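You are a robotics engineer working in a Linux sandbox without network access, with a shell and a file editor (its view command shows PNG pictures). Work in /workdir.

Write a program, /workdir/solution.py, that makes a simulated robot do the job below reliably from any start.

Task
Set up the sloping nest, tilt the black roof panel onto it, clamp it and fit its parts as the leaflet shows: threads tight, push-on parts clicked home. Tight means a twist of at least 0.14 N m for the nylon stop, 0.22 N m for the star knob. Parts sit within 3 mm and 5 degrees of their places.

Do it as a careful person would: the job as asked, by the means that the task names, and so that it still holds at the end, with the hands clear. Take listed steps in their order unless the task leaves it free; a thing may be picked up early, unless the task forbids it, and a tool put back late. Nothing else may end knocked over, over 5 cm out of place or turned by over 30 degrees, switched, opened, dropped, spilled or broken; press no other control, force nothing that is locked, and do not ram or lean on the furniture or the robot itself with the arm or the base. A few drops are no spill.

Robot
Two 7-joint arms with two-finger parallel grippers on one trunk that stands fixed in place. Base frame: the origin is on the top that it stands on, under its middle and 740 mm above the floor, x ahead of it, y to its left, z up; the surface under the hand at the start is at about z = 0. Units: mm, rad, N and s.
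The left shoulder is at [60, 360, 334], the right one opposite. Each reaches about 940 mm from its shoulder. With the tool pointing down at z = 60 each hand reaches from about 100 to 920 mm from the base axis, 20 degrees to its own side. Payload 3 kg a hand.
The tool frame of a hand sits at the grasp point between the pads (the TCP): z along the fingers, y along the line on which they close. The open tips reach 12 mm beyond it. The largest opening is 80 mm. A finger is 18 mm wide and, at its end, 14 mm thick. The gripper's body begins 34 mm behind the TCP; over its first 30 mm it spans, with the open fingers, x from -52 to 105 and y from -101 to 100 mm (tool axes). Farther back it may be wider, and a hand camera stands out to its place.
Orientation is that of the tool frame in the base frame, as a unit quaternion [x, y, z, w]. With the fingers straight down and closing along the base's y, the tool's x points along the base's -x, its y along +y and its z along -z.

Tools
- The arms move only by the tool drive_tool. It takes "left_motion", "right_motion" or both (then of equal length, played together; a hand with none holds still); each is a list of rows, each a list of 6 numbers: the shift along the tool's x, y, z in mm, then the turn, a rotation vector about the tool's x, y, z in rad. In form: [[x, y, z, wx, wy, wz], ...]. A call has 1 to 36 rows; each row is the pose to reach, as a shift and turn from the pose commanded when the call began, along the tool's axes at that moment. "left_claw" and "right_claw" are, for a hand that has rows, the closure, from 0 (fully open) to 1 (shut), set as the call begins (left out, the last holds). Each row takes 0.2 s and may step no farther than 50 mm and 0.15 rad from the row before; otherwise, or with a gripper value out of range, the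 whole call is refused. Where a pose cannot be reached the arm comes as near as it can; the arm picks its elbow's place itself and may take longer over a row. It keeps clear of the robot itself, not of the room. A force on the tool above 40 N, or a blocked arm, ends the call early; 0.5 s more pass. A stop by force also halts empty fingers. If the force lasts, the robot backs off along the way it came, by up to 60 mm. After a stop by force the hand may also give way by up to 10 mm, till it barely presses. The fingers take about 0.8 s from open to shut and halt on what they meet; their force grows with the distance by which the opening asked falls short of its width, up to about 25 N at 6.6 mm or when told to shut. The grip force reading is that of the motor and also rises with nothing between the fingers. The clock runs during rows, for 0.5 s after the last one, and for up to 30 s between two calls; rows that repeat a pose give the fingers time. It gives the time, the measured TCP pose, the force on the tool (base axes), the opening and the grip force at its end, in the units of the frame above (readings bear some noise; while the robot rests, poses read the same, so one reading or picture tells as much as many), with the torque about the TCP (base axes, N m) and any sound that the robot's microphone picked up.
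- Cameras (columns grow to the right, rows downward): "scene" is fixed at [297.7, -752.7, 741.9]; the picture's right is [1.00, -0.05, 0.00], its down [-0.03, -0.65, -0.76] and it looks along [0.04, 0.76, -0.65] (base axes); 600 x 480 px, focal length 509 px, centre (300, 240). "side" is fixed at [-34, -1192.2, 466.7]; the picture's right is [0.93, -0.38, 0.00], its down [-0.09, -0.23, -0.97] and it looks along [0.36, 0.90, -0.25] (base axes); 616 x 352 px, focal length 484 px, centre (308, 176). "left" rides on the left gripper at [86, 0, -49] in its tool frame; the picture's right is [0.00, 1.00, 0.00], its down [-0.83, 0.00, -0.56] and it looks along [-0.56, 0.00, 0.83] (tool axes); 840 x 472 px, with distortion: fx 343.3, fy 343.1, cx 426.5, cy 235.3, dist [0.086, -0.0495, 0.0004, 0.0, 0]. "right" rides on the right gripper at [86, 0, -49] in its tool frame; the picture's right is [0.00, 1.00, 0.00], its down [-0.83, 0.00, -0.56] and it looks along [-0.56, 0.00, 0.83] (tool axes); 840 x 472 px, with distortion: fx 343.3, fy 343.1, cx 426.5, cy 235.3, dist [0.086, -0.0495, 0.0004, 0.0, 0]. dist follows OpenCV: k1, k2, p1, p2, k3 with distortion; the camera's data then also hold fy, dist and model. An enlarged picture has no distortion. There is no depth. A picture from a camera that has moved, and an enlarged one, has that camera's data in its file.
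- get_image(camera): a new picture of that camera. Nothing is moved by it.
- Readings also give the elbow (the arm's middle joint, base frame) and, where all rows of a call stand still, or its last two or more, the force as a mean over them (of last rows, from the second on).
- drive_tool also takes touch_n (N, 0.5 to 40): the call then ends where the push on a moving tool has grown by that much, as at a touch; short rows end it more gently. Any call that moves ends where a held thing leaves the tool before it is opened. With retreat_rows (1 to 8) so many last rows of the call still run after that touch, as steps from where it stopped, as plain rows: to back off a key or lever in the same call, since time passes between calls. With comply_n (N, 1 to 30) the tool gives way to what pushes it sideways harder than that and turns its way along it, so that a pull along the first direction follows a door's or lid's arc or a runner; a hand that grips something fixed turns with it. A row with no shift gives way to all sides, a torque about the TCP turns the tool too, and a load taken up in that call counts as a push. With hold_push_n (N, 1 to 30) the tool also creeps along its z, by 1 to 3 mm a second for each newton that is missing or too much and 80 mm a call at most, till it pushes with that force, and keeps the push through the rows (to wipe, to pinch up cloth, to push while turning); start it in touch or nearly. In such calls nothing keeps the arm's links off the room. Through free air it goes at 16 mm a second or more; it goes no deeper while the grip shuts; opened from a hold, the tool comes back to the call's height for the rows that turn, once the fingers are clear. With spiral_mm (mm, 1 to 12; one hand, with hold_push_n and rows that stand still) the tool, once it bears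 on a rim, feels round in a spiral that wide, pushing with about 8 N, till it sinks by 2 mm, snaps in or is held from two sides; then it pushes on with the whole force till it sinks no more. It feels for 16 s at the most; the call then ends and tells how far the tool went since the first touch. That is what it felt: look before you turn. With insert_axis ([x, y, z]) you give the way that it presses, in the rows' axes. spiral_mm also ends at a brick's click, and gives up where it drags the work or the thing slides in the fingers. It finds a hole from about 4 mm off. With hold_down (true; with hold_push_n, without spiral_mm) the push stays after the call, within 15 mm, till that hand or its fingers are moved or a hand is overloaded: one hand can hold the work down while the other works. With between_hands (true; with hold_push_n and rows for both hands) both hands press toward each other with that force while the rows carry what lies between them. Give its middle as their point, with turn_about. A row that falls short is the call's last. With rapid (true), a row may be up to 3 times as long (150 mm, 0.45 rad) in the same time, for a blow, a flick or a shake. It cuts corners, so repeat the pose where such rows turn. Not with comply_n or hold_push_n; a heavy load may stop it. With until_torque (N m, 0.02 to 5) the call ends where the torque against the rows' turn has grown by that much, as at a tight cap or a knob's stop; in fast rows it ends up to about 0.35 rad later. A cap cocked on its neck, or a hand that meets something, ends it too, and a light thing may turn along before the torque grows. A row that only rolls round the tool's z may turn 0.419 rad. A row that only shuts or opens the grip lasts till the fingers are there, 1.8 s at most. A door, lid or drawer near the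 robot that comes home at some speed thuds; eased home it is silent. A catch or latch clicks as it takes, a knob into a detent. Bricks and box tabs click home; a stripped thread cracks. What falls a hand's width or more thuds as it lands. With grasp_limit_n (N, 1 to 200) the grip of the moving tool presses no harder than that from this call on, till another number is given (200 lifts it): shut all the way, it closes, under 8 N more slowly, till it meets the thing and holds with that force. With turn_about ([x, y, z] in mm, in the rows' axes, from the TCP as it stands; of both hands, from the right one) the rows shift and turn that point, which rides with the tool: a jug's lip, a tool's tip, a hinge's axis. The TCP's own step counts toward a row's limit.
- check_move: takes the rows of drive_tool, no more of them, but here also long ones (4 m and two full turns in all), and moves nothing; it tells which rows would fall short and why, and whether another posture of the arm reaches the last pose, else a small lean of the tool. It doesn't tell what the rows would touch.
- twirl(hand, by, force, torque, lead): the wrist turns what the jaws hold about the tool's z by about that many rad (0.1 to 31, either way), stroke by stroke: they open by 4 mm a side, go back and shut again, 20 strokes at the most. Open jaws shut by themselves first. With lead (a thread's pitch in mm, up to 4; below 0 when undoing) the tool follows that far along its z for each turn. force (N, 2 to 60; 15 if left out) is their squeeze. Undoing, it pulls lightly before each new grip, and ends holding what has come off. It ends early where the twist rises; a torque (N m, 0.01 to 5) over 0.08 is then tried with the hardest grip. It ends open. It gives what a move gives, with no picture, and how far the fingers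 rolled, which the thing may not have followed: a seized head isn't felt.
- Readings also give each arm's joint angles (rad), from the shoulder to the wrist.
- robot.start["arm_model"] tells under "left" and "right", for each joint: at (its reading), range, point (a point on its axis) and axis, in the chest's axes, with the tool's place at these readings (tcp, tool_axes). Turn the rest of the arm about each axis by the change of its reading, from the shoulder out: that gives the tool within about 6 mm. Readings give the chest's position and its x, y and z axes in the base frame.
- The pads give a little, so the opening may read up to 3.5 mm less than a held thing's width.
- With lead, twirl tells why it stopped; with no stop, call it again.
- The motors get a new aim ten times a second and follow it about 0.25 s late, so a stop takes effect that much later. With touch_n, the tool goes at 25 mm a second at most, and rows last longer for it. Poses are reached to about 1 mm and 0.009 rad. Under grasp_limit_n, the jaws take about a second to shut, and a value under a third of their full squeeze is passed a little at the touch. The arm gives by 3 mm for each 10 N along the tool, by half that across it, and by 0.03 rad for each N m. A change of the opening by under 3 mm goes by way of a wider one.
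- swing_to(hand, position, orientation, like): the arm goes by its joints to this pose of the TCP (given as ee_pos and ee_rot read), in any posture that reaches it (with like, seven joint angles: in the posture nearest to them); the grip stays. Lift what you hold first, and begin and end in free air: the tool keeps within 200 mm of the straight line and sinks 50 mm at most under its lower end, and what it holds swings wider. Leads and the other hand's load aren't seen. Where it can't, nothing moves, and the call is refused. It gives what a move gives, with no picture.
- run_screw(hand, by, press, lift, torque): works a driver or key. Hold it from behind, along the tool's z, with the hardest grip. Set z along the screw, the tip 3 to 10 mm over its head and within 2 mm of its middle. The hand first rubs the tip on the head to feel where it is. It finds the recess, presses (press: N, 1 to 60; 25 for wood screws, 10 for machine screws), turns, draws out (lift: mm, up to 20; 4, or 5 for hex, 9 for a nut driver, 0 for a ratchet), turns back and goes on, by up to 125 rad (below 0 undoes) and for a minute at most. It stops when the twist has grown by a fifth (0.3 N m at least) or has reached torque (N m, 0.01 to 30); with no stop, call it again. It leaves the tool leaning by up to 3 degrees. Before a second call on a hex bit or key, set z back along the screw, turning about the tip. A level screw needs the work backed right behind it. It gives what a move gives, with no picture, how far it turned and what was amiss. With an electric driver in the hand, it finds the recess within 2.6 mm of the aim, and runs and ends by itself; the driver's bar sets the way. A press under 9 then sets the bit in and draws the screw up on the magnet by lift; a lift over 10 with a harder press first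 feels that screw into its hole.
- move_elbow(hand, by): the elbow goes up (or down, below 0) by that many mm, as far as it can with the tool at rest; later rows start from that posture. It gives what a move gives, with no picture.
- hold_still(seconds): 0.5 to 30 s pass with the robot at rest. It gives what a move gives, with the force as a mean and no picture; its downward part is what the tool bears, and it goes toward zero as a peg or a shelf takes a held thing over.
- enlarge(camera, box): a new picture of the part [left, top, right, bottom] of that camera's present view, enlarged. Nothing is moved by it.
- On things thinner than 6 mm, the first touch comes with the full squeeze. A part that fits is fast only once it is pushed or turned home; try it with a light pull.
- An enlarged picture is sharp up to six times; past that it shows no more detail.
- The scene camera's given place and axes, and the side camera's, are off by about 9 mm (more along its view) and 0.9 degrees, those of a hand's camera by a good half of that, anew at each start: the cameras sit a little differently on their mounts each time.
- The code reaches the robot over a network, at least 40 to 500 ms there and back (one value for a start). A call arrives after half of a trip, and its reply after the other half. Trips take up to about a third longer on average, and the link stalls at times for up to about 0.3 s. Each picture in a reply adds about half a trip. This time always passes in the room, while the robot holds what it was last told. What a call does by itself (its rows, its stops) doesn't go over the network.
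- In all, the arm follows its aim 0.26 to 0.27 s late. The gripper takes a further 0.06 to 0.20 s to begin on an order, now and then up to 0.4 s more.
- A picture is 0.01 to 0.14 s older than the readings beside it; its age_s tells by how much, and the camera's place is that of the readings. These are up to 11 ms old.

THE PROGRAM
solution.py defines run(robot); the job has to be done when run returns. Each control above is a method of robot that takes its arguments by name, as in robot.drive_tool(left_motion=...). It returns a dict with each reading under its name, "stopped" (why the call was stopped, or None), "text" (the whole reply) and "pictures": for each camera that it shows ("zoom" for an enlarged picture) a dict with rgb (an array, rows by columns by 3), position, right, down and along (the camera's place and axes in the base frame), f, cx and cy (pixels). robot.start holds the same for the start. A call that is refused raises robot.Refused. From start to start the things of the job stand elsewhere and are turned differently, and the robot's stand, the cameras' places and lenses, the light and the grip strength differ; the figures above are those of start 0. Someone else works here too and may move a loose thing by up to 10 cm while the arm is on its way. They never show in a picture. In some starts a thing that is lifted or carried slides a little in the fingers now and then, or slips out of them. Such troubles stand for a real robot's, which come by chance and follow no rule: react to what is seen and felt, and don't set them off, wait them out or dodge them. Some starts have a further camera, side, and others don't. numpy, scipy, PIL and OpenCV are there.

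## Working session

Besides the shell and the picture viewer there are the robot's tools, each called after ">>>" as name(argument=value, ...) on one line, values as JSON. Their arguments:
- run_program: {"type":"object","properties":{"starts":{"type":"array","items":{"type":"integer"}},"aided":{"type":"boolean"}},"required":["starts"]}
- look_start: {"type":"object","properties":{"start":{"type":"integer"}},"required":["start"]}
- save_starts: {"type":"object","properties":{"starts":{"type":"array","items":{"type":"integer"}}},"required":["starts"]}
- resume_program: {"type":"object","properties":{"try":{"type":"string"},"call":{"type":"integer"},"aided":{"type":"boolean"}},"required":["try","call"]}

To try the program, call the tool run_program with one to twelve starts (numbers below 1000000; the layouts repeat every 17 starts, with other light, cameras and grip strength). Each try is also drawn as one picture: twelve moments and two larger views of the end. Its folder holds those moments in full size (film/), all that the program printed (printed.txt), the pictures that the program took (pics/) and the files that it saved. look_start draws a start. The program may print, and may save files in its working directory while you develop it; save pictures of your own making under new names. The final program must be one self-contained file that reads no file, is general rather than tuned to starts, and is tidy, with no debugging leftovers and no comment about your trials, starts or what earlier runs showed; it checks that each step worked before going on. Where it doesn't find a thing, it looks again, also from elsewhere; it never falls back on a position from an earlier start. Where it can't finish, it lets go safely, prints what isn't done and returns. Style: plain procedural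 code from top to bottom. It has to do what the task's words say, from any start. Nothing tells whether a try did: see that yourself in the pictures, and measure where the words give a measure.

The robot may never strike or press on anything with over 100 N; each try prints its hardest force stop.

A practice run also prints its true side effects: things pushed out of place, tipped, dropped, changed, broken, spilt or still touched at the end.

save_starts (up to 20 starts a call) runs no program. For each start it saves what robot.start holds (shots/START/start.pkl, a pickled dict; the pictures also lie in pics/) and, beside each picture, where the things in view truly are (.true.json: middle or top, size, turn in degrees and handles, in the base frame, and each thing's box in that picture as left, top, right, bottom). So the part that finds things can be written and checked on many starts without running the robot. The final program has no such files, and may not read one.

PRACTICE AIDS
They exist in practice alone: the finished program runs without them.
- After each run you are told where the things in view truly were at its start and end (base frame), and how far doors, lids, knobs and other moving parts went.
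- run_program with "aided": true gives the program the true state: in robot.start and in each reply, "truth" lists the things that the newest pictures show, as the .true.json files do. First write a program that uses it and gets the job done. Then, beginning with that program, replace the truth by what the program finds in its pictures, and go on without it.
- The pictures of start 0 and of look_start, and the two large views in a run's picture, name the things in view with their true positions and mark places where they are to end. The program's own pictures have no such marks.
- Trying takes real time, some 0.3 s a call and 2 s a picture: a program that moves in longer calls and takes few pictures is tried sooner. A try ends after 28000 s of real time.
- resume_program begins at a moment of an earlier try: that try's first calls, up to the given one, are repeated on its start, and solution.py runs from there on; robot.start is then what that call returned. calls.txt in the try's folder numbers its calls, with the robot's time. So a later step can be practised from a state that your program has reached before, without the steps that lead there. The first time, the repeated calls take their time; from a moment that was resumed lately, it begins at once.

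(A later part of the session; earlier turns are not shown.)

```bash
cd /workdir && cat src/4_vision.py src/5_parts.py
```

```text
# ---------------------------------------------------------------- fitting shapes to pictures

def camera_pose(picture):
    axes = np.c_[picture["right"], picture["down"], picture["along"]]
    return frame(Rotation.from_matrix(axes).as_matrix(), picture["position"])


def photograph(hand, around=None):
    """An undistorted picture from a hand, wide or around some points, with the camera's corrected pose as "eye"."""
    lens = job["lens"][hand]
    full = np.array(lens["size"])
    size, centre = 0.86 * full, (full[0] / 2, 0)
    if around is not None:
        pixels = project(dict(lens, eye=tool(hand) @ job["mount"][hand] @ job["mount_error"][hand]), around)
        size = full * np.clip(((np.ptp(pixels, axis=0) + 90) / full).max(), 0.5, 1)
        centre = (pixels.min(0) + pixels.max(0)) / 2
    corner = np.clip(centre - size / 2, 0, full - size)
    box = [int(value) for value in (*corner, *(corner + size))]
    picture = dict(job["robot"].enlarge(camera=hand, box=box)["pictures"]["zoom"])
    picture.update(hand=hand, tool=tool(hand), width=opening(hand), given=camera_pose(picture),
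                   eye=camera_pose(picture) @ job["mount_error"][hand])
    return develop(picture)


def develop(picture):
    picture["tone"] = 100 * np.log(cv2.GaussianBlur(picture["rgb"].astype(np.float32), (0, 0), 0.8) + 60)
    picture["fingers"] = [block(*box, spacing=50) for box in finger_boxes(picture["width"])]
    picture["floor"] = max(1.2, 4 * np.median(norm(picture["tone"][:, 2:] - picture["tone"][:, :-2], axis=2) / 2))
    return picture


def project(picture, points):
    seen = moved(inv(picture["eye"]), points)
    return picture["f"] * seen[..., :2] / np.maximum(seen[..., 2:], 1) + (picture["cx"] - 0.5, picture["cy"] - 0.5)


def in_frame(picture, pixels, margin=3):
    height, width = picture["rgb"].shape[:2]
    return ((pixels > margin) & (pixels < (width - 1 - margin, height - 1 - margin))).all(-1)


def sample(picture, layer, points):
    """What a layer of a picture holds where points appear in it."""
    u, v = np.clip(np.round(project(picture, points)), 0, np.subtract(layer.shape[1::-1], 1)).astype(int).T
    return layer[v, u]


def behind(points, eye, solids, pose, grow):
    """Which points the solids at a pose, grown by some mm, hide from an eye."""
    points, eye = moved(inv(pose), points), moved(inv(pose), eye)
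    hidden = np.zeros(len(points), bool)
    for body in solids:
        here = points @ body["normals"].T - body["offsets"] - grow
        there = body["normals"] @ eye - body["offsets"] - grow
        crossing = here / np.where(here == there, 1e-9, here - there)
        enters = np.where(here >= there, crossing, 0).max(1, initial=0)
        hidden |= enters < np.where(here < there, crossing, 1).min(1, initial=1)
    return hidden


def visible_edges(picture, form, pose, screens=()):
    """Edge samples of a shape that a picture should show: indices, pixels and normals in the picture."""
    eye = picture["eye"][:3, 3]
    sight = moved(inv(pose), eye) - form["point"]
    front_a, front_b = (sight * form["face_a"]).sum(1) > 0, (sight * form["face_b"]).sum(1) > 0
    points = moved(pose, form["point"])
    i = np.flatnonzero(((front_a != front_b) | (form["sharp"] & front_a)) & (form["weight"] > 0)
                       & in_frame(picture, project(picture, points)))
    for screen in [(form["solids"], pose, -0.05), (picture["fingers"], picture["tool"], 1.0), *screens]:
        i = i[~behind(points[i], eye, *screen)]
    pixels = project(picture, points[i])
    along = unit(project(picture, moved(pose, form["point"][i] + 0.1 * form["way"][i])) - pixels)
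    return i, pixels, along[:, ::-1] * (1, -1)


def edge_offsets(picture, pixels, normals, span):
    """Where the picture has sharp edges across each sample, in pixels along its normal; 1000 fills the gaps."""
    steps = np.arange(-span - 5, span + 6)
    spots = pixels[:, None] + steps[:, None] * normals[:, None]
    left, centre, right = (cv2.remap(picture["tone"], np.float32(spots + aside * normals[:, None, ::-1] * (1, -1)), None,
                                     cv2.INTER_CUBIC, borderMode=cv2.BORDER_REPLICATE) for aside in (-1.5, 0, 1.5))
    profile = (left + centre + right) / 3
    slope = norm(profile[:, 2:] - profile[:, :-2], axis=2) / 2
    before, at, after = slope[:, 3:-5], slope[:, 4:-4], slope[:, 5:-3]
    peak = ((at >= before) & (at > after) & (at > picture["floor"]) & (at > 0.2 * at.max(1, keepdims=True))
            & (cv2.morphologyEx(slope, cv2.MORPH_TOPHAT, np.ones((1, 7)))[:, 4:-4] > 0.4 * picture["floor"])
            & (norm(right - left, axis=2)[:, 5:-5] / 3 < 0.55 * at))
    return np.where(peak, steps[5:-5] + 0.5 * (before - after) / np.minimum(before - 2 * at + after, -1e-6), 1000)


def refine(form, pose, pictures, freedom, axes=None, spans=(6, 4, 3), screens=()):
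    """Pulls a shape's edges onto those in the pictures; gives its pose and the share of edges found.

    freedom: how far it may plausibly shift (mm) and turn (degrees) along the axes of the pose "axes".
    """
    scale = np.r_[freedom[:3], np.radians(freedom[3:])]
    axes = (pose if axes is None else axes)[:3, :3]
    total, support = np.zeros(6), 0.0
    for span in spans:
        views = []
        for picture in pictures:
            i, pixels, normals = visible_edges(picture, form, pose, screens)
            if len(i) > 12:
                coarse = max(1.0, picture["f"] / norm(moved(pose, form["middle"]) - picture["eye"][:3, 3]) / 2.5)
                offsets = edge_offsets(picture, pixels, normals, int(span * coarse))
                views.append((picture, i, pixels, normals, offsets, coarse))
        if not views:
            return pose, 0.0
        for _ in range(4):
            pivot = frame(axes, moved(pose, form["middle"]))
            misses, slopes, weights = [], [], []
            for picture, i, pixels, normals, offsets, coarse in views:
                points = moved(pose, form["point"][i])
                now = project(picture, points)
                miss = ((now - pixels) * normals).sum(1)[:, None] - offsets
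                push = np.stack([((project(picture, points + 0.01 * axis) - now) * normals).sum(1) / 0.01
                                 for axis in axes.T], 1)
                misses.append(miss[np.arange(len(i)), np.abs(miss).argmin(1)] / coarse)
                slopes.append(np.c_[push, np.cross(moved(inv(pivot), points), push)] * scale / coarse)
                weights.append(form["weight"][i])
            miss, slope, weight = np.concatenate(misses), np.concatenate(slopes), np.concatenate(weights)
            support = weight[np.abs(miss) < 1].sum() / weight.sum()
            weighted = slope.T * weight / (1 + (miss / (0.28 * span)) ** 2) ** 2
            change = -np.linalg.solve(weighted @ slope + np.eye(6), weighted @ miss + total)
            total += change
            pose = pivot @ from_row(change * scale) @ inv(pivot) @ pose
    return pose, support


def edge_maps(picture):
    """For eight directions, each pixel's distance to the nearest edge that runs that way."""
    if "edge_maps" not in picture:
        tone = picture["tone"]
        gx, gy = cv2.Sobel(tone, cv2.CV_32F, 1, 0) / 8, cv2.Sobel(tone, cv2.CV_32F, 0, 1) / 8
        edges = cv2.Canny((gx * 50).astype(np.int16), (gy * 50).astype(np.int16), 35 * picture["floor"],
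                          70 * picture["floor"], L2gradient=True) > 0
        direction = np.arctan2(2 * (gx * gy).sum(2), (gx * gx - gy * gy).sum(2)) * 4 / np.pi
        picture["edge_maps"] = np.array([
            cv2.distanceTransform(np.uint8(~edges | (np.abs((direction - k + 4) % 8 - 4) > 0.9)), cv2.DIST_L2, 3)
            for k in range(8)])
    return picture["edge_maps"]


def likely_poses(form, poses, shifts, picture, blur, count, screens=(), least=0.0):
    """Tries poses under all shifts and gives the best few, with edges matched to within about blur mm."""
    maps, ranked = edge_maps(picture), []
    for pose in poses:
        i, _, normals = visible_edges(picture, form, pose, screens)
        if len(i) < 12:
            continue
        some = slice(None, None, 1 + len(i) // 200)
        i, bins = i[some], np.round(np.arctan2(normals[some, 1], normals[some, 0]) * 8 / np.pi).astype(int) % 8
        pixels = project(picture, moved(pose, form["point"][i]) + shifts[:, None])
        inside = in_frame(picture, pixels)
        u, v = np.moveaxis(np.round(pixels * inside[..., None]).astype(int), -1, 0)
        spread = blur * picture["f"] / norm(moved(pose, form["middle"]) - picture["eye"][:3, 3])
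        scores = (inside / (1 + (np.minimum(maps[bins, v, u], 99) / spread) ** 2)) @ form["weight"][i]
        ranked.append((scores.max() / form["weight"][i].sum(), shift(*shifts[scores.argmax()]) @ pose))
    return [pose for score, pose in sorted(ranked, key=lambda entry: -entry[0])[:count] if score > least]


def grid(axis_a, reach_a, axis_b, reach_b, pitch):
    """Shifts that cover a rectangle."""
    a, b = np.meshgrid(np.arange(-reach_a, reach_a + 0.1, pitch), np.arange(-reach_b, reach_b + 0.1, pitch))
    return np.outer(a, axis_a) + np.outer(b, axis_b)


def best_fit(form, guesses, pictures, freedom, **options):
    fits = [refine(form, guess, pictures, freedom, **options) for guess in guesses]
    return max(fits, key=lambda fit: fit[1], default=(None, 0.0))


# ---------------------------------------------------------------- finding the nest

def look(hand, eye, target, headings=(0, 40, -40, 90, -90)):
    """Takes a wide picture of a point from a place, with the first heading that the arm can manage."""
    goals = []
    along = unit(np.subtract(target, eye))
    for heading in headings:
        right = turn("z", heading)[:3, 1]
        right = unit(right - along * (right @ along))
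        goals.append(frame(np.c_[right, np.cross(along, right), along], eye) @ inv(job["mount"][hand]))
    postures, slack = postures_for(hand, goals)
    for posture in postures[slack > 0.08]:
        if job["nest"] is None:
            arrived = swing(hand, posture)
        else:
            make_room(hand, forward(hand, posture)[0][0])
            arrived = clearance(hand, [posture], surroundings())[0] > 25 and travel(hand, posture)
        if arrived:
            set_fingers(hand, 80)
            return photograph(hand)
    return None


def find_nest():
    """Draws both hands back and up, then searches the bench for the nest from above."""
    for hand in HANDS:
        side = np.sign(job["arm"][hand]["point"][0, 1])
        drive(hand, shift(400, tool(hand)[1, 3], 420) @ DOWN, 40)
        drive(hand, shift(400, side * 560, 420) @ DOWN, 40)
    for hand, y in (("right", 100), ("left", 200), ("right", -120), ("left", 20)):
        waiting = joints(hand)
        picture = look(hand, (300, y, 540), (420, y, 100))
        if picture is not None:
            poses = [shift(420, y, 0) @ turn("z", heading) @ NEST_RISE for heading in range(-30, 31, 3)]
            guesses = likely_poses(NEST, poses, grid((1, 0, 0), 160, (0, 1, 0), 240, 8), picture, 5, 3)
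            pose, support = best_fit(NEST, guesses, [picture], (20, 20, 8, 1, 1, 5), axes=np.eye(4), spans=(10, 6, 4, 3))
            if support > 0.55:
                job["nest"] = pose
                return
        swing(hand, waiting)
    raise RuntimeError("the nest was not found")


def solve_mounts(pictures, search):
    """Makes all views of the nest agree, looking for it up to search mm from where it is thought to be."""
    sightings = []
    for picture in pictures:
        poses = [shift(0, 0, z) @ job["nest"] for z in np.arange(-search, search + 1, 6)]
        guesses = likely_poses(NEST, poses, grid((1, 0, 0), search, (0, 1, 0), search, 3), picture, 2, 3)
        pose, support = best_fit(NEST, guesses, [picture], (20, 20, 20, 3, 3, 3), spans=(10, 6, 4, 3, 2))
        if support > 0.6:
            sightings.append((picture, inv(picture["eye"]) @ pose))
    if any(sum(picture["hand"] == hand for picture, _ in sightings) < 3 for hand in HANDS):
        raise RuntimeError("the cameras did not show the nest well enough")

    def unpack(x):
        return {"left": from_row(x[:6]), "right": from_row(x[6:12])}, from_row(x[12:]) @ NEST_RISE

    def disagreement(x):
        errors, nest = unpack(x)
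        rows = [to_row(inv(nest) @ picture["given"] @ errors[picture["hand"]] @ seen) for picture, seen in sightings]
        stands_on_bench = x[14:17] * (1, 400, 400)
        return np.r_[(np.array(rows) * (1, 1, 1, 200, 200, 200)).ravel(), stands_on_bench]

    start = np.r_[np.zeros(12), to_row(job["nest"] @ inv(NEST_RISE))]
    solution = least_squares(disagreement, start, x_scale="jac", loss="soft_l1", f_scale=0.4).x
    job["mount_error"], job["nest"] = unpack(solution)
    for picture in pictures:
        picture["eye"] = picture["given"] @ job["mount_error"][picture["hand"]]


def calibrate():
    """Views the nest from many sides, to locate it exactly and learn how each camera sits on its hand."""
    middle = job["nest"][:3, 3]
    views = [((-110, 0, 280), (0,)), ((-60, -150, 270), (75, 45, 20)), ((10, 0, 310), (0, 30, -30)),
             ((-60, 150, 270), (-75, -45, -20)), ((-200, 0, 220), (0, 30, -30)), ((-70, 0, 300), (140, -140, 100, -100))]
    pictures = [look(hand, middle + offset, middle + (10, 0, 0), headings)
                for hand in reversed(HANDS) for offset, headings in views]
    pictures = [picture for picture in pictures if picture]
    for search in (36, 0):
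        solve_mounts(pictures, search)
    plate = moved(job["nest"], grid((1, 0, 0), 60, (0, 1, 0), 60, 10))
    for hand in HANDS:
        greys = [sample(picture, picture["rgb"], plate) for picture in pictures if picture["hand"] == hand]
        job["grey"][hand] = np.median(np.concatenate(greys), 0)


def look_down(target, height=400, aside=(0, 0)):
    """A wide picture of a point from about above it, by the nearer hand that can take it."""
    for ahead in (0, 70, -70, 140, -140, 220):
        for hand in sorted(HANDS, key=lambda hand: effort(hand, target)):
            picture = look(hand, np.add(target, (ahead + aside[0], aside[1], height)), target)
            if picture:
                return picture
    return None


def nest_views():
    """Wide pictures of the nest from its left and from its right."""
    pictures = [look_down(job["nest"][:3, 3], 310, (-120, y)) for y in (70, -70)]
    if not any(pictures):
        raise RuntimeError("no hand could get a view of the nest")
    return list(filter(None, pictures))


# ---------------------------------------------------------------- finding the parts

def middle_of(part):
    return moved(part["pose"], KINDS[part["kind"]]["shape"]["middle"])


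def surfaces():
    """What parts may lie on, the uppermost first: each surface's pose, and half its length and width."""
    panel = [] if job["panel"] is None else [(job["panel"] @ shift(0, 0, 4), (105, 160))]
    return panel + [(job["nest"], (130, 204)), (shift(*job["nest"][:2, 3], 0), (440, 720))]


def ground(point):
    """The pose of the surface under a point."""
    for surface, extent in surfaces():
        *along, height = (point - surface[:3, 3]) @ surface[:3, :3]
        if height > 0 and (np.abs(along) < extent).all():
            break
    return surface


def large_screens():
    """The large bodies that may hide any place: solids, their pose and a margin."""
    screens = [(NEST["solids"][:1], job["nest"], -0.5), (TRUNK, np.eye(4), 0),
               ([LEAFLET, *NEST_FOOT["solids"]], job["nest"] @ inv(NEST_RISE), 0)]
    return screens + ([] if job["panel"] is None else [(PANEL["solids"][:1], job["panel"], -0.5)])


def screens_at(point, ignored=None):
    """The known things that may hide something at a point."""
    screens = [(NEST["solids"], job["nest"], -0.5)]
    if job["panel"] is not None:
        screens.append((PANEL["solids"], job["panel"], -0.5))
    screens += [(KINDS[part["kind"]]["shape"]["solids"], part["pose"], 0.5)
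                for part in job["loose"] + job["fitted"] if part is not ignored]
    near = [([body for body in solids if norm(moved(pose, body["point"]) - point, axis=1).min() < 70], pose, grow)
            for solids, pose, grow in screens]
    return large_screens() + [screen for screen in near if screen[0]]


def in_sight(picture, points, screens):
    seen = in_frame(picture, project(picture, points))
    for screen in [(picture["fingers"], picture["tool"], 1.0), *screens]:
        seen[seen] = ~behind(points[seen], picture["eye"][:3, 3], *screen)
    return seen


def tinted(picture, colour):
    """Which pixels have a colour."""
    if "chroma" not in picture:
        level = np.log((cv2.GaussianBlur(picture["rgb"].astype(np.float32), (0, 0), 1.5) + 8)
                       / (job["grey"][picture["hand"]] + 8))
        picture["chroma"] = level[..., 0] - level[..., 1] + 1j * (level[..., 2] - level[..., 1])
        picture["lightness"] = picture["rgb"][..., 1] / (cv2.medianBlur(picture["rgb"][..., 1].copy(), 151) + 1.0)
    if colour not in picture:
        hue, spread, least, most, lightness = colour
        off_hue = np.abs((np.angle(picture["chroma"], deg=True) - hue + 180) % 360 - 180)
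        saturation = np.abs(picture["chroma"])
        picture[colour] = np.float32((off_hue <= spread) & (saturation >= least) & (saturation <= most)
                                     & (picture["lightness"] >= lightness))
    return picture[colour]


def share_tinted(pictures, colour, points, screens):
    """The share of some points that show in a colour, of those that are in sight."""
    tints = np.concatenate([sample(picture, tinted(picture, colour), points[in_sight(picture, points, screens)])
                            for picture in pictures])
    return tints.sum() / max(len(tints), 0.2 * len(points))


def fit_part(kind, guesses, pictures, freedom, axes, screens, tint=0.2):
    """The best pose of a part near some guesses, and its match (0 to 1); tint is the share that must show its colour."""
    form = KINDS[kind]["shape"]
    pose, support = best_fit(form, guesses, pictures, freedom, axes=axes, screens=screens)
    if support == 0:
        return pose, 0.0
    inner = moved(pose, form["inner"])
    return pose, support * min(1.0, share_tinted(pictures, KINDS[kind]["colour"], inner, screens) / tint)


def resting(kind, tip):
    """The pose of a part that is tipped in some way and touches a surface, with its middle over the origin."""
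    form = KINDS[kind]["shape"]
    return shift(*-moved(tip, form["middle"])[:2], -moved(tip, form["point"])[:, 2].min()) @ tip


def attitudes(kind):
    """The ways a part can rest, upright first, each in all its headings."""
    alike, tips = KINDS[kind]["alike"], [np.eye(4), turn("x", 180), turn("y", 90)]
    if len(alike) <= 2:
        tips += [turn("y", -90), turn("x", 90), turn("x", -90)]
    if kind == "star knob":
        tips += [turn("y", 69)]
    return [[turn("z", heading) @ resting(kind, tip)
             for heading in range(0, 360 // len(alike) if abs(tip[2, 2]) > 0.99 else 360, 5 if kind == "motor" else 10)]
            for tip in tips]


def promising(kind, middles, picture, on_bench):
    """At which points a picture has a part's colour, edges all round and, if so expected, the bench near by."""
    size = KINDS[kind]["shape"]["size"]
    maps, scale = edge_maps(picture), picture["f"] / (picture["eye"][2, 3] - middles[:, 2].mean())
    hopeful = ((np.maximum(maps[:4], maps[4:]).min(0) < min(size, 20) * scale)
               & (cv2.blur(tinted(picture, KINDS[kind]["colour"]), (15, 15)) > 0.35))
    if on_bench:
        hopeful &= cv2.blur(tinted(picture, BENCH_COLOUR), (int(3 * size * scale),) * 2) > 0.2
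    return sample(picture, hopeful, middles) & in_frame(picture, project(picture, middles))


def sightings(kind, poses, surface, extent, pictures):
    """Where on a surface the pictures show a part in one of some poses, with how well each matches."""
    form, (x, y, z), on_bench = KINDS[kind]["shape"], surface[:3, :3].T, surface[2, 3] == 0
    rise = z * moved(poses[0], form["middle"])[2]
    middles = surface[:3, 3] + grid(x, extent[0], y, extent[1], 3) + rise
    hopes = np.array([promising(kind, middles, picture, on_bench) for picture in pictures])
    middles, hopes = middles[hopes.any(0)], hopes[:, hopes.any(0)]
    steepness = np.array([unit(picture["eye"][:3, 3] - middles)[:, 2] * in_sight(picture, middles, large_screens())
                          * in_frame(picture, project(picture, middles), 15) for picture in pictures])
    chosen = np.flatnonzero(hopes[steepness.argmax(0), np.arange(len(middles))] & steepness.any(0))
    tiles = np.floor(middles[chosen] / 48) @ (1000, 1, 0)
    found = []
    for tile in np.unique(tiles):
        i = chosen[tiles == tile]
        centre = i[len(i) // 2]
        views = [pictures[k] for k in np.argsort(-steepness[:, centre])[:3] if steepness[k, centre] > 0]
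        guesses = likely_poses(form, frame(surface[:3, :3], middles[centre] - rise) @ poses,
                               middles[i] - middles[centre], views[0], 2.5, 4, large_screens()[:1], least=0.45)
        if guesses:
            screens = screens_at(middles[centre])
            guesses = likely_poses(form, guesses, grid(x, 4, y, 4, 0.8), views[0], 1, 3, screens)
            pose, match = fit_part(kind, guesses, views, (5, 5, 0.02, 0.02, 0.02, 10), surface, screens, 0.4)
            if match > 0.35:
                around = circle(form["size"] + 10, 0)["corners"] + moved(pose, form["middle"])
                trust = min(1.0, share_tinted(views, BENCH_COLOUR, around, screens) / 0.65) if on_bench else 0.8
                shown = max(in_sight(view, moved(pose, form["cloud"]), screens).mean() for view in views)
                found.append(dict(kind=kind, pose=pose, match=match * shown * trust))
    return found


def missing():
    """The kinds of the parts whose whereabouts are not known, once for each part."""
    kinds = [kind for kind, _ in NEST_STEPS + CLAMP_STEPS + PANEL_STEPS]
    for part in job["loose"] + job["fitted"]:
        kinds.remove(part["kind"])
    return kinds


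def overlap(part, known):
    points = moved(inv(known["pose"]) @ part["pose"], KINDS[part["kind"]]["shape"]["inner"])
    return any(outside(body, points).min() < 0 for body in KINDS[known["kind"]]["shape"]["solids"])


def discover(pictures, strays):
    """Adds to the loose parts those missing ones that the pictures show, the large ones first.

    Without strays it takes only those that plainly stand upright on the bench.
    """
    for kind in sorted(set(missing()), key=lambda kind: (-np.ptp(KINDS[kind]["shape"]["cloud"][:, 0]), kind)):
        cases = product(attitudes(kind), surfaces()) if strays else [(attitudes(kind)[0], surfaces()[-1])]
        found = [part for poses, surface in cases for part in sightings(kind, poses, *surface, pictures)
                 if part["match"] > (0.38 if strays else 0.52)]
        for part in sorted(found, key=lambda part: -part["match"] - 0.08 * (part["pose"][2, 2] > 0.99)):
            if kind in missing() and not any(overlap(part, known) for known in job["loose"] + job["fitted"]):
                job["loose"].append(part)


def survey():
    """Looks for the missing parts: where one was lost, then over the bench from high up, from nearer and wider."""
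    nest = job["nest"][:3, 3] * (1, 1, 0)
    usual = nest + [(-190, 130, 0), (-190, -130, 0), (-190, -390, 0), (-20, -400, 0), (130, -350, 0)]
    wider = nest + [(-230, 300, 0), (-60, 420, 0), (130, 380, 0), (-300, 0, 0), (-60, -580, 0), (250, -480, 0)]
    nearby = [] if job["lost_at"] is None else [job["lost_at"] * (1, 1, 0)]
    job["lost_at"], pictures = None, []
    for places, height, aside in ((nearby, 360, (0, 0)), (usual, 400, (0, 0)), (usual, 300, (-30, -60)),
                                  (wider, 400, (0, 0))):
        if missing() and len(places):
            pictures += filter(None, [look_down(place, height, aside) for place in places])
            if pictures:
                discover(pictures, strays=False)
                discover(pictures, strays=True)


def fit_panel(guesses, pictures, freedom):
    screens = [(NEST["solids"], job["nest"], -0.5)]
    screens += [(KINDS[part["kind"]]["shape"]["solids"], part["pose"], 0.5) for part in job["fitted"]]
    return best_fit(PANEL, guesses, pictures, freedom, spans=(10, 6, 4, 3, 2), screens=screens)


def find_panel():
    """Locates the panel, on its bearers left of the nest or on the nest."""
    bearers = shift(*job["nest"][:2, 3], BEARER_HEIGHT)
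    for place in (bearers @ shift(-35, 355, 0), job["nest"] @ PANEL_PLACE, bearers @ shift(0, 450, 0),
                  bearers @ shift(-120, 300, 0), bearers @ shift(90, 330, 0)):
        picture = look_down(place[:3, 3], 400)
        if picture:
            poses = [place @ turn("z", heading) for heading in range(0, 360, 5)]
            guesses = likely_poses(PANEL, poses, grid(place[:3, 0], 150, place[:3, 1], 150, 5), picture, 4, 4)
            pose, support = fit_panel(guesses, [picture], (10, 10, 5, 2, 2, 5))
            if support > 0.68:
                job["panel"] = pose
                return
    raise RuntimeError("the roof panel was not found")
```

```bash
cd /workdir && cat src/6_grasps.py
```

```text
# ---------------------------------------------------------------- planning a grasp

SPARE = 10  # how much wider than a part the fingers open
SPARE_CRAMPED = 6
BARRED = 1000  # the least cost of a way that is not open
# Twists of the upper arm and the forearm: relaxed, with the elbow swung aside, and with the wrist flipped over.
RELAXED = [(0, 0)]
SWUNG = RELAXED + [(0.7, 0), (1.3, 0), (-0.7, 0)]
CONTORTED = SWUNG + [(0, 2.6), (0.5, 2.6), (-0.5, -2.6)]


def hover(pose):
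    """Where the tool waits and looks before it goes down to a pose."""
    return shift(*40 * ground(pose[:3, 3])[:3, 2]) @ pose @ shift(0, 0, -30)


def hover_over(kind, place):
    """Where a held part waits before it goes into its place."""
    return shift(0, 0, 25) @ place @ shift(0, 0, KINDS[kind]["entry"] + 10)


def grasp_on(kind, yaw=0, tilt=0, height=0):
    """The tool's pose in the frame of a part that it holds."""
    y, heights = KINDS[kind]["grip"]
    return shift(0, y, max(height, heights[0] + min(abs(tilt) / 7, 3))) @ turn("z", 90 + yaw) @ turn("y", 180 + tilt)


def yaw_of(grasp):
    return np.degrees(np.arctan2(-grasp[1, 1], -grasp[0, 1]))


def load_box(kind, grasp):
    """The x, y and z ranges that a held part takes up in the tool's frame."""
    points = moved(inv(grasp), KINDS[kind]["shape"]["point"])
    return np.c_[points.min(0), points.max(0)].ravel()


def width_of(kind, grasp):
    return np.ptp(load_box(kind, grasp)[2:4])


def suits_hand(kind, grasp):
    """Whether a part in a grasp keeps clear of the gripper's body and its camera."""
    return box_gaps(HAND_BODY, moved(inv(grasp), KINDS[kind]["shape"]["cloud"])).min() > 3


def finger_gap(part, goal, width):
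    """How near the open fingers come to a part on their way in to a goal."""
    cloud, way_in = moved(part["pose"], KINDS[part["kind"]]["shape"]["cloud"]), (hover(goal) - goal)[:3, 3]
    passed = np.concatenate([cloud - share * way_in for share in (0, 0.12, 0.25, 0.4)])
    return box_gaps(finger_boxes(width)[:2], moved(inv(goal), passed)).min()


def off_ground(pose):
    """A tool pose lifted as far as the fingertips need to clear the surface under them."""
    surface = ground(pose[:3, 3])
    lowest = moved(inv(surface) @ pose, [(-9, 0, 12), (9, 0, 12)])[:, 2].min()
    return shift(*surface[:3, 2] * max(0, 2.5 - lowest)) @ pose


def way_gap(goal, start, width, around):
    """The least gap that a hand leaves on its way in to a goal, up to 20 mm."""
    gap = 20
    for share in (0, 0.3, 0.6, 1, 0.15, 0.45, 0.8):
        if gap > 1.5:
            gap = min(gap, hand_gap(goal + share * (start - goal), width, around, tips=2.5))
    return gap


def approaches(hand, goals, hovers, width, ignored=None, manners=SWUNG):
    """For ways in from hovering poses to goals: the posture to hover in, and the way's cost."""
    goals, hovers, around = np.array(goals), np.array(hovers), surroundings(ignored)
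    gaps = np.array([way_gap(goal, start, width, around) for goal, start in zip(goals, hovers)])
    best, costs = np.zeros((len(goals), 7)), 2.0 * BARRED - gaps
    for manner in manners:
        i = np.flatnonzero((gaps > 1.5) & (costs > 1.5))
        if len(i):
            postures, slack = postures_for(hand, hovers[i], manner)
            finals, final_slack = solve(hand, goals[i], postures)
            others = parked(other(hand), wrist_of(goals[i]))
            room = np.minimum(arm_gaps(hand, postures, others, around), arm_gaps(hand, finals, others, around))
            slack = np.where(np.abs(finals - postures).max(1) < 0.8, np.minimum(slack, final_slack), -1)
            cost = (12 / np.clip(room, 1, 40) + 0.15 / np.clip(slack, 0.01, 0.5) + 0.8 * norm(manner)
                    + 0.05 * np.abs(postures - joints(hand)).max(1))
            lack = np.maximum(1.5 - room, 0) + 200 * np.maximum(0.04 - slack, 0)
            cost = np.where(lack > 0, BARRED + lack, cost)
            better = cost < costs[i]
            best[i[better]], costs[i[better]] = postures[better], cost[better]
    return best, costs + 10 / np.maximum(gaps, 1)


def taking(hand, part, goals, width, manners=SWUNG):
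    """The approaches to tool poses on the bench; those like one that has failed cost more."""
    postures, costs = approaches(hand, goals, [hover(goal) for goal in goals], width, part, manners)
    return postures, costs + [repeats(hand, goal) for goal in goals]


def placing(hand, kind, places, grasps):
    goals = [place @ grasp for place, grasp in zip(places, grasps)]
    hovers = [hover_over(kind, place) @ grasp for place, grasp in zip(places, grasps)]
    postures, costs = approaches(hand, goals, hovers, width_of(kind, grasps[0]) + SPARE)
    return postures, costs + [repeats(hand, goal) for goal in goals]


def repeats(hand, goal):
    return sum(3 for by, pose in job["failed"] if by == hand and np.less(apart(goal, pose), (25, 22)).all())


def plan_direct(parts, place, most=10):
    """The best way, if any costs less than most, to take one of some parts straight to a place."""
    kind, best = parts[0]["kind"], None
    alike, heights = KINDS[kind]["alike"], KINDS[kind]["grip"][1]
    yaws = sorted({(yaw + flip) % 360 for yaw in alike for flip in (0, 180)})
    for tilt, height, hand in product((0, -15, 15, -30, 30), heights, HANDS):
        extra = abs(tilt) / 30 + 0.4 * heights.index(height) + effort(hand, place[:3, 3]) / 1000
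        if most < extra + 3:
            continue
        grasps = [grasp_on(kind, yaw, tilt, height) for yaw in yaws]
        width = width_of(kind, grasps[0]) + SPARE
        ends = placing(hand, kind, [place] * len(yaws), grasps)[1]
        ends = extra + np.array([min(ends[yaws.index((yaw + step) % 360)] for step in alike) for yaw in yaws])
        for part in parts:
            if part["pose"][2, 2] > 0.7 and ends.min() + 1.1 < most:
                postures, costs = taking(hand, part, [part["pose"] @ grasp for grasp in grasps], width)
                i = np.argmin(costs + ends)
                if costs[i] + ends[i] < most:
                    most = costs[i] + ends[i]
                    best = dict(part=part, hand=hand, grasp=grasps[i], skew=np.eye(4), width=width, posture=postures[i],
                                direct=True, cost=most)
    return best


def drawn_grasp(part, draw):
    """The grasp for some drawn numbers, and its skew: how far out of square the fingers are until they shut."""
    yaw, tilt, height, along, roll, twist = draw
    length = 0.35 * np.abs(load_box(part["kind"], grasp_on(part["kind"], yaw))[:2]).min()
    grasp = shift(*turn("z", yaw)[:3, 1] * along * length) @ grasp_on(part["kind"], yaw, tilt, height)
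    return inv(part["pose"]) @ off_ground(part["pose"] @ grasp), turn("xz", (roll, twist))


def plan_any(part, rounds):
    """The best way, if any, to take a part at all; it draws grasps at random, then again round the best ones."""
    kind, best, least = part["kind"], None, BARRED
    alike, heights = KINDS[kind]["alike"], KINDS[kind]["grip"][1]
    surface = ground(middle_of(part))
    least_tilt = max(0, lean(part["pose"], surface) - 50)
    tipped, tilt_cost = (180, 0.15) if least_tilt else (50, 0.05)
    low, high = np.array([(-tipped, tipped), (heights[0], heights[-1] + 2), (-1, 1), (-12, 12), (-10, 10)]).T
    hands = sorted(HANDS, key=lambda hand: effort(hand, middle_of(part)))
    for crosswise, hand in product((0,) if alike is ROUND else (0, 90), hands):
        yaws = [yaw + flip + crosswise for yaw in alike for flip in (0, 180)
                if abs((inv(surface) @ part["pose"] @ grasp_on(kind, yaw + crosswise))[2, 1]) < 0.14]
        width = width_of(kind, grasp_on(kind, crosswise)) + SPARE_CRAMPED
        if not yaws or width > 80 or least < 5:
            continue
        draws = np.c_[job["dice"].choice(yaws, 700), job["dice"].uniform(low, high, (700, 5))]
        for _ in range(rounds):
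            grasps, skews = np.array([drawn_grasp(part, draw) for draw in draws]).swapaxes(0, 1)
            usable = [lean(part["pose"] @ grasp, DOWN) < 55 and suits_hand(kind, grasp) for grasp in grasps]
            if not any(usable):
                break
            draws, grasps, skews = draws[usable], grasps[usable], skews[usable]
            goals = part["pose"] @ grasps @ skews
            postures, costs = taking(hand, part, goals, width, CONTORTED)
            costs += (np.abs(draws) - (0, least_tilt, heights[0], 0, 0, 0)) @ (0, tilt_cost, 0.05, 0.5, 0.06, 0.04)
            costs += [2 * max(0, 1.5 - finger_gap(part, goal, width)) for goal in goals]
            i = np.argmin(costs)
            if costs[i] < least:
                least = costs[i]
                best = dict(part=part, hand=hand, grasp=grasps[i], skew=skews[i], width=width, posture=postures[i],
                            direct=False, cost=least)
            if costs[i] < 6:
                break
            draws = draws[np.argsort(costs)]
            best_of_each_yaw = np.sort(np.unique(draws[:, 0], return_index=True)[1])
            draws = np.repeat(np.r_[draws[:8], draws[best_of_each_yaw[:14]]], 8, 0)
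            scatter = np.outer(np.arange(len(draws)) % 8 / 5, (5, 1.5, 0.4, 3, 5))
            draws[:, 1:] = np.clip(job["dice"].normal(draws[:, 1:], scatter), low, high)
    return best


def plan_pick(parts, place):
    """How to take one of some parts: straight to its place if that can be done, or else to be set down first."""
    plans = (plan_any(part, rounds) for rounds in (6, 30, 30) for part in parts)
    return plan_direct(parts, place) or next(filter(None, plans), None)


def open_spots():
    """Some places on the bench, far apart, that have room around them and that both hands reach well."""
    spots, taken = grid((1, 0, 0), 240, (0, 1, 0), 420, 20) + (400, -120, 0), surroundings()[0] * (1, 1, 0)
    room = np.array([norm(taken - spot, axis=1).min() for spot in spots])
    x, y, _ = moved(NEST_RISE @ inv(job["nest"]), spots).T
    merit = np.where((room < 45) | ((x > -140) & (y > -240)), -np.inf, np.minimum(room, 120))
    for hand in HANDS:
        distance = norm(spots[:, :2] - job["arm"][hand]["point"][0, :2], axis=1)
        merit -= 0.7 * np.abs(distance - np.clip(distance, 340, 720))
    chosen = []
    while len(chosen) < 5 and merit.max() > -np.inf:
        chosen.append(spots[merit.argmax()])
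        merit[norm(spots - chosen[-1], axis=1) < 70] = -np.inf
    return chosen


def releases(kind, grasp):
    """Ways to let a held part go, upright first: its pose then, perhaps leaning a little, and the one it drops into."""
    tilt, ways = lean(grasp, DOWN), []
    axis = np.copysign(1, grasp[2, 0]) * grasp[:3, 1]  # tipping the part about it brings the hand upright
    for quarter, share in product((0, 90, 180), (0, 0.3, 0.6)):
        rest = resting(kind, from_row(np.r_[0, 0, 0, -np.radians(quarter) * axis]))
        points = moved(rest, KINDS[kind]["shape"]["point"])
        footing = np.ptp(points[points[:, 2] < 1] @ np.cross(axis, (0, 0, 1)))
        safe = share * min(50, np.degrees(np.arctan(footing / points[:, 2].max())))
        if safe <= abs(tilt - quarter) < safe + 70:
            angle = quarter + np.sign(tilt - quarter) * safe
            ways.append((resting(kind, from_row(np.r_[0, 0, 0, -np.radians(angle) * axis])), rest))
    return ways


def can_right(part, grasp):
    """Whether a hand could take a fallen part by the same sides, but nearer its top, so as to turn it up."""
    tilt = lean(part["pose"], np.eye(4)) - 48
    goals = [off_ground(part["pose"] @ grasp_on(part["kind"], yaw_of(grasp) + flip, side * tilt))
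             for flip, side in product((0, 180), (-1, 1))]
    return any(taking(hand, None, goals, width_of(part["kind"], grasp) + SPARE)[1].min() < 6 for hand in HANDS)


def plan_rest(hand, kind, grasp, place):
    """How to set a held part down for a better grasp: the part as it will lie, the tool's pose and a posture; or None."""
    fallback, spots, cloud = None, open_spots(), surroundings()[0]
    for release, rest in releases(kind, grasp):
        for spot in spots:
            seats = [shift(*spot) @ turn("z", heading) for heading in range(0, 360, 30)]
            goals = [off_ground(seat @ release @ grasp) for seat in seats]
            postures, costs = taking(hand, None, goals, width_of(kind, grasp) + SPARE)
            usable = [i for i in np.argsort(costs) if costs[i] < 8
                      and box_gaps([load_box(kind, np.eye(4))], moved(inv(seats[i] @ rest), cloud)).min() > 15]
            for i in usable[:1 if len(KINDS[kind]["alike"]) > 2 else None]:
                part = dict(kind=kind, pose=seats[i] @ rest)
                fallback = fallback or (part, goals[i], postures[i])
                if plan_direct([part], place, 8) if rest[2, 2] > 0.7 else can_right(part, grasp):
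                    return part, goals[i], postures[i]
        if fallback:
            break
    return fallback


def plan_strokes(hand, kind, place):
    """The turns about a stud, from as its part is held, between which the hand has room; None if it has all round."""
    arm, around, rolls = job["arm"][hand], surroundings(), np.arange(-180, 181, 15)
    goals = np.array([place @ turn("z", -roll) @ grasp_on(kind) for roll in rolls])
    seeds = joints(hand) + np.outer(np.radians(rolls), np.eye(7)[6]) * (arm["axis"][6] @ arm["tool"][:3, 2])
    postures, slack = solve(hand, goals, seeds)
    room = np.minimum(arm_gaps(hand, postures, joints(other(hand)), around),
                      [hand_gap(goal, width_of(kind, grasp_on(kind)) + SPARE, around, tips=2.5) for goal in goals])
    if room[slack > 0].min(initial=99) > 6 and (slack > 0.1).mean() > 0.75:
        return None
    room = np.where(np.abs(postures - seeds)[:, 6] < 2, np.minimum(room, 60 * slack), -99)
    for least, steps in ((6, 8), (6, 4), (2, 4), (-np.inf, 2)):
        spans = [room[i:i + steps + 1].min() for i in range(len(rolls) - steps)]
        first = np.argmax(np.minimum(spans, 20) - np.abs(rolls[:-steps]) / 100)
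        if spans[first] > least:
            break
    return rolls[first], rolls[first + steps]
```

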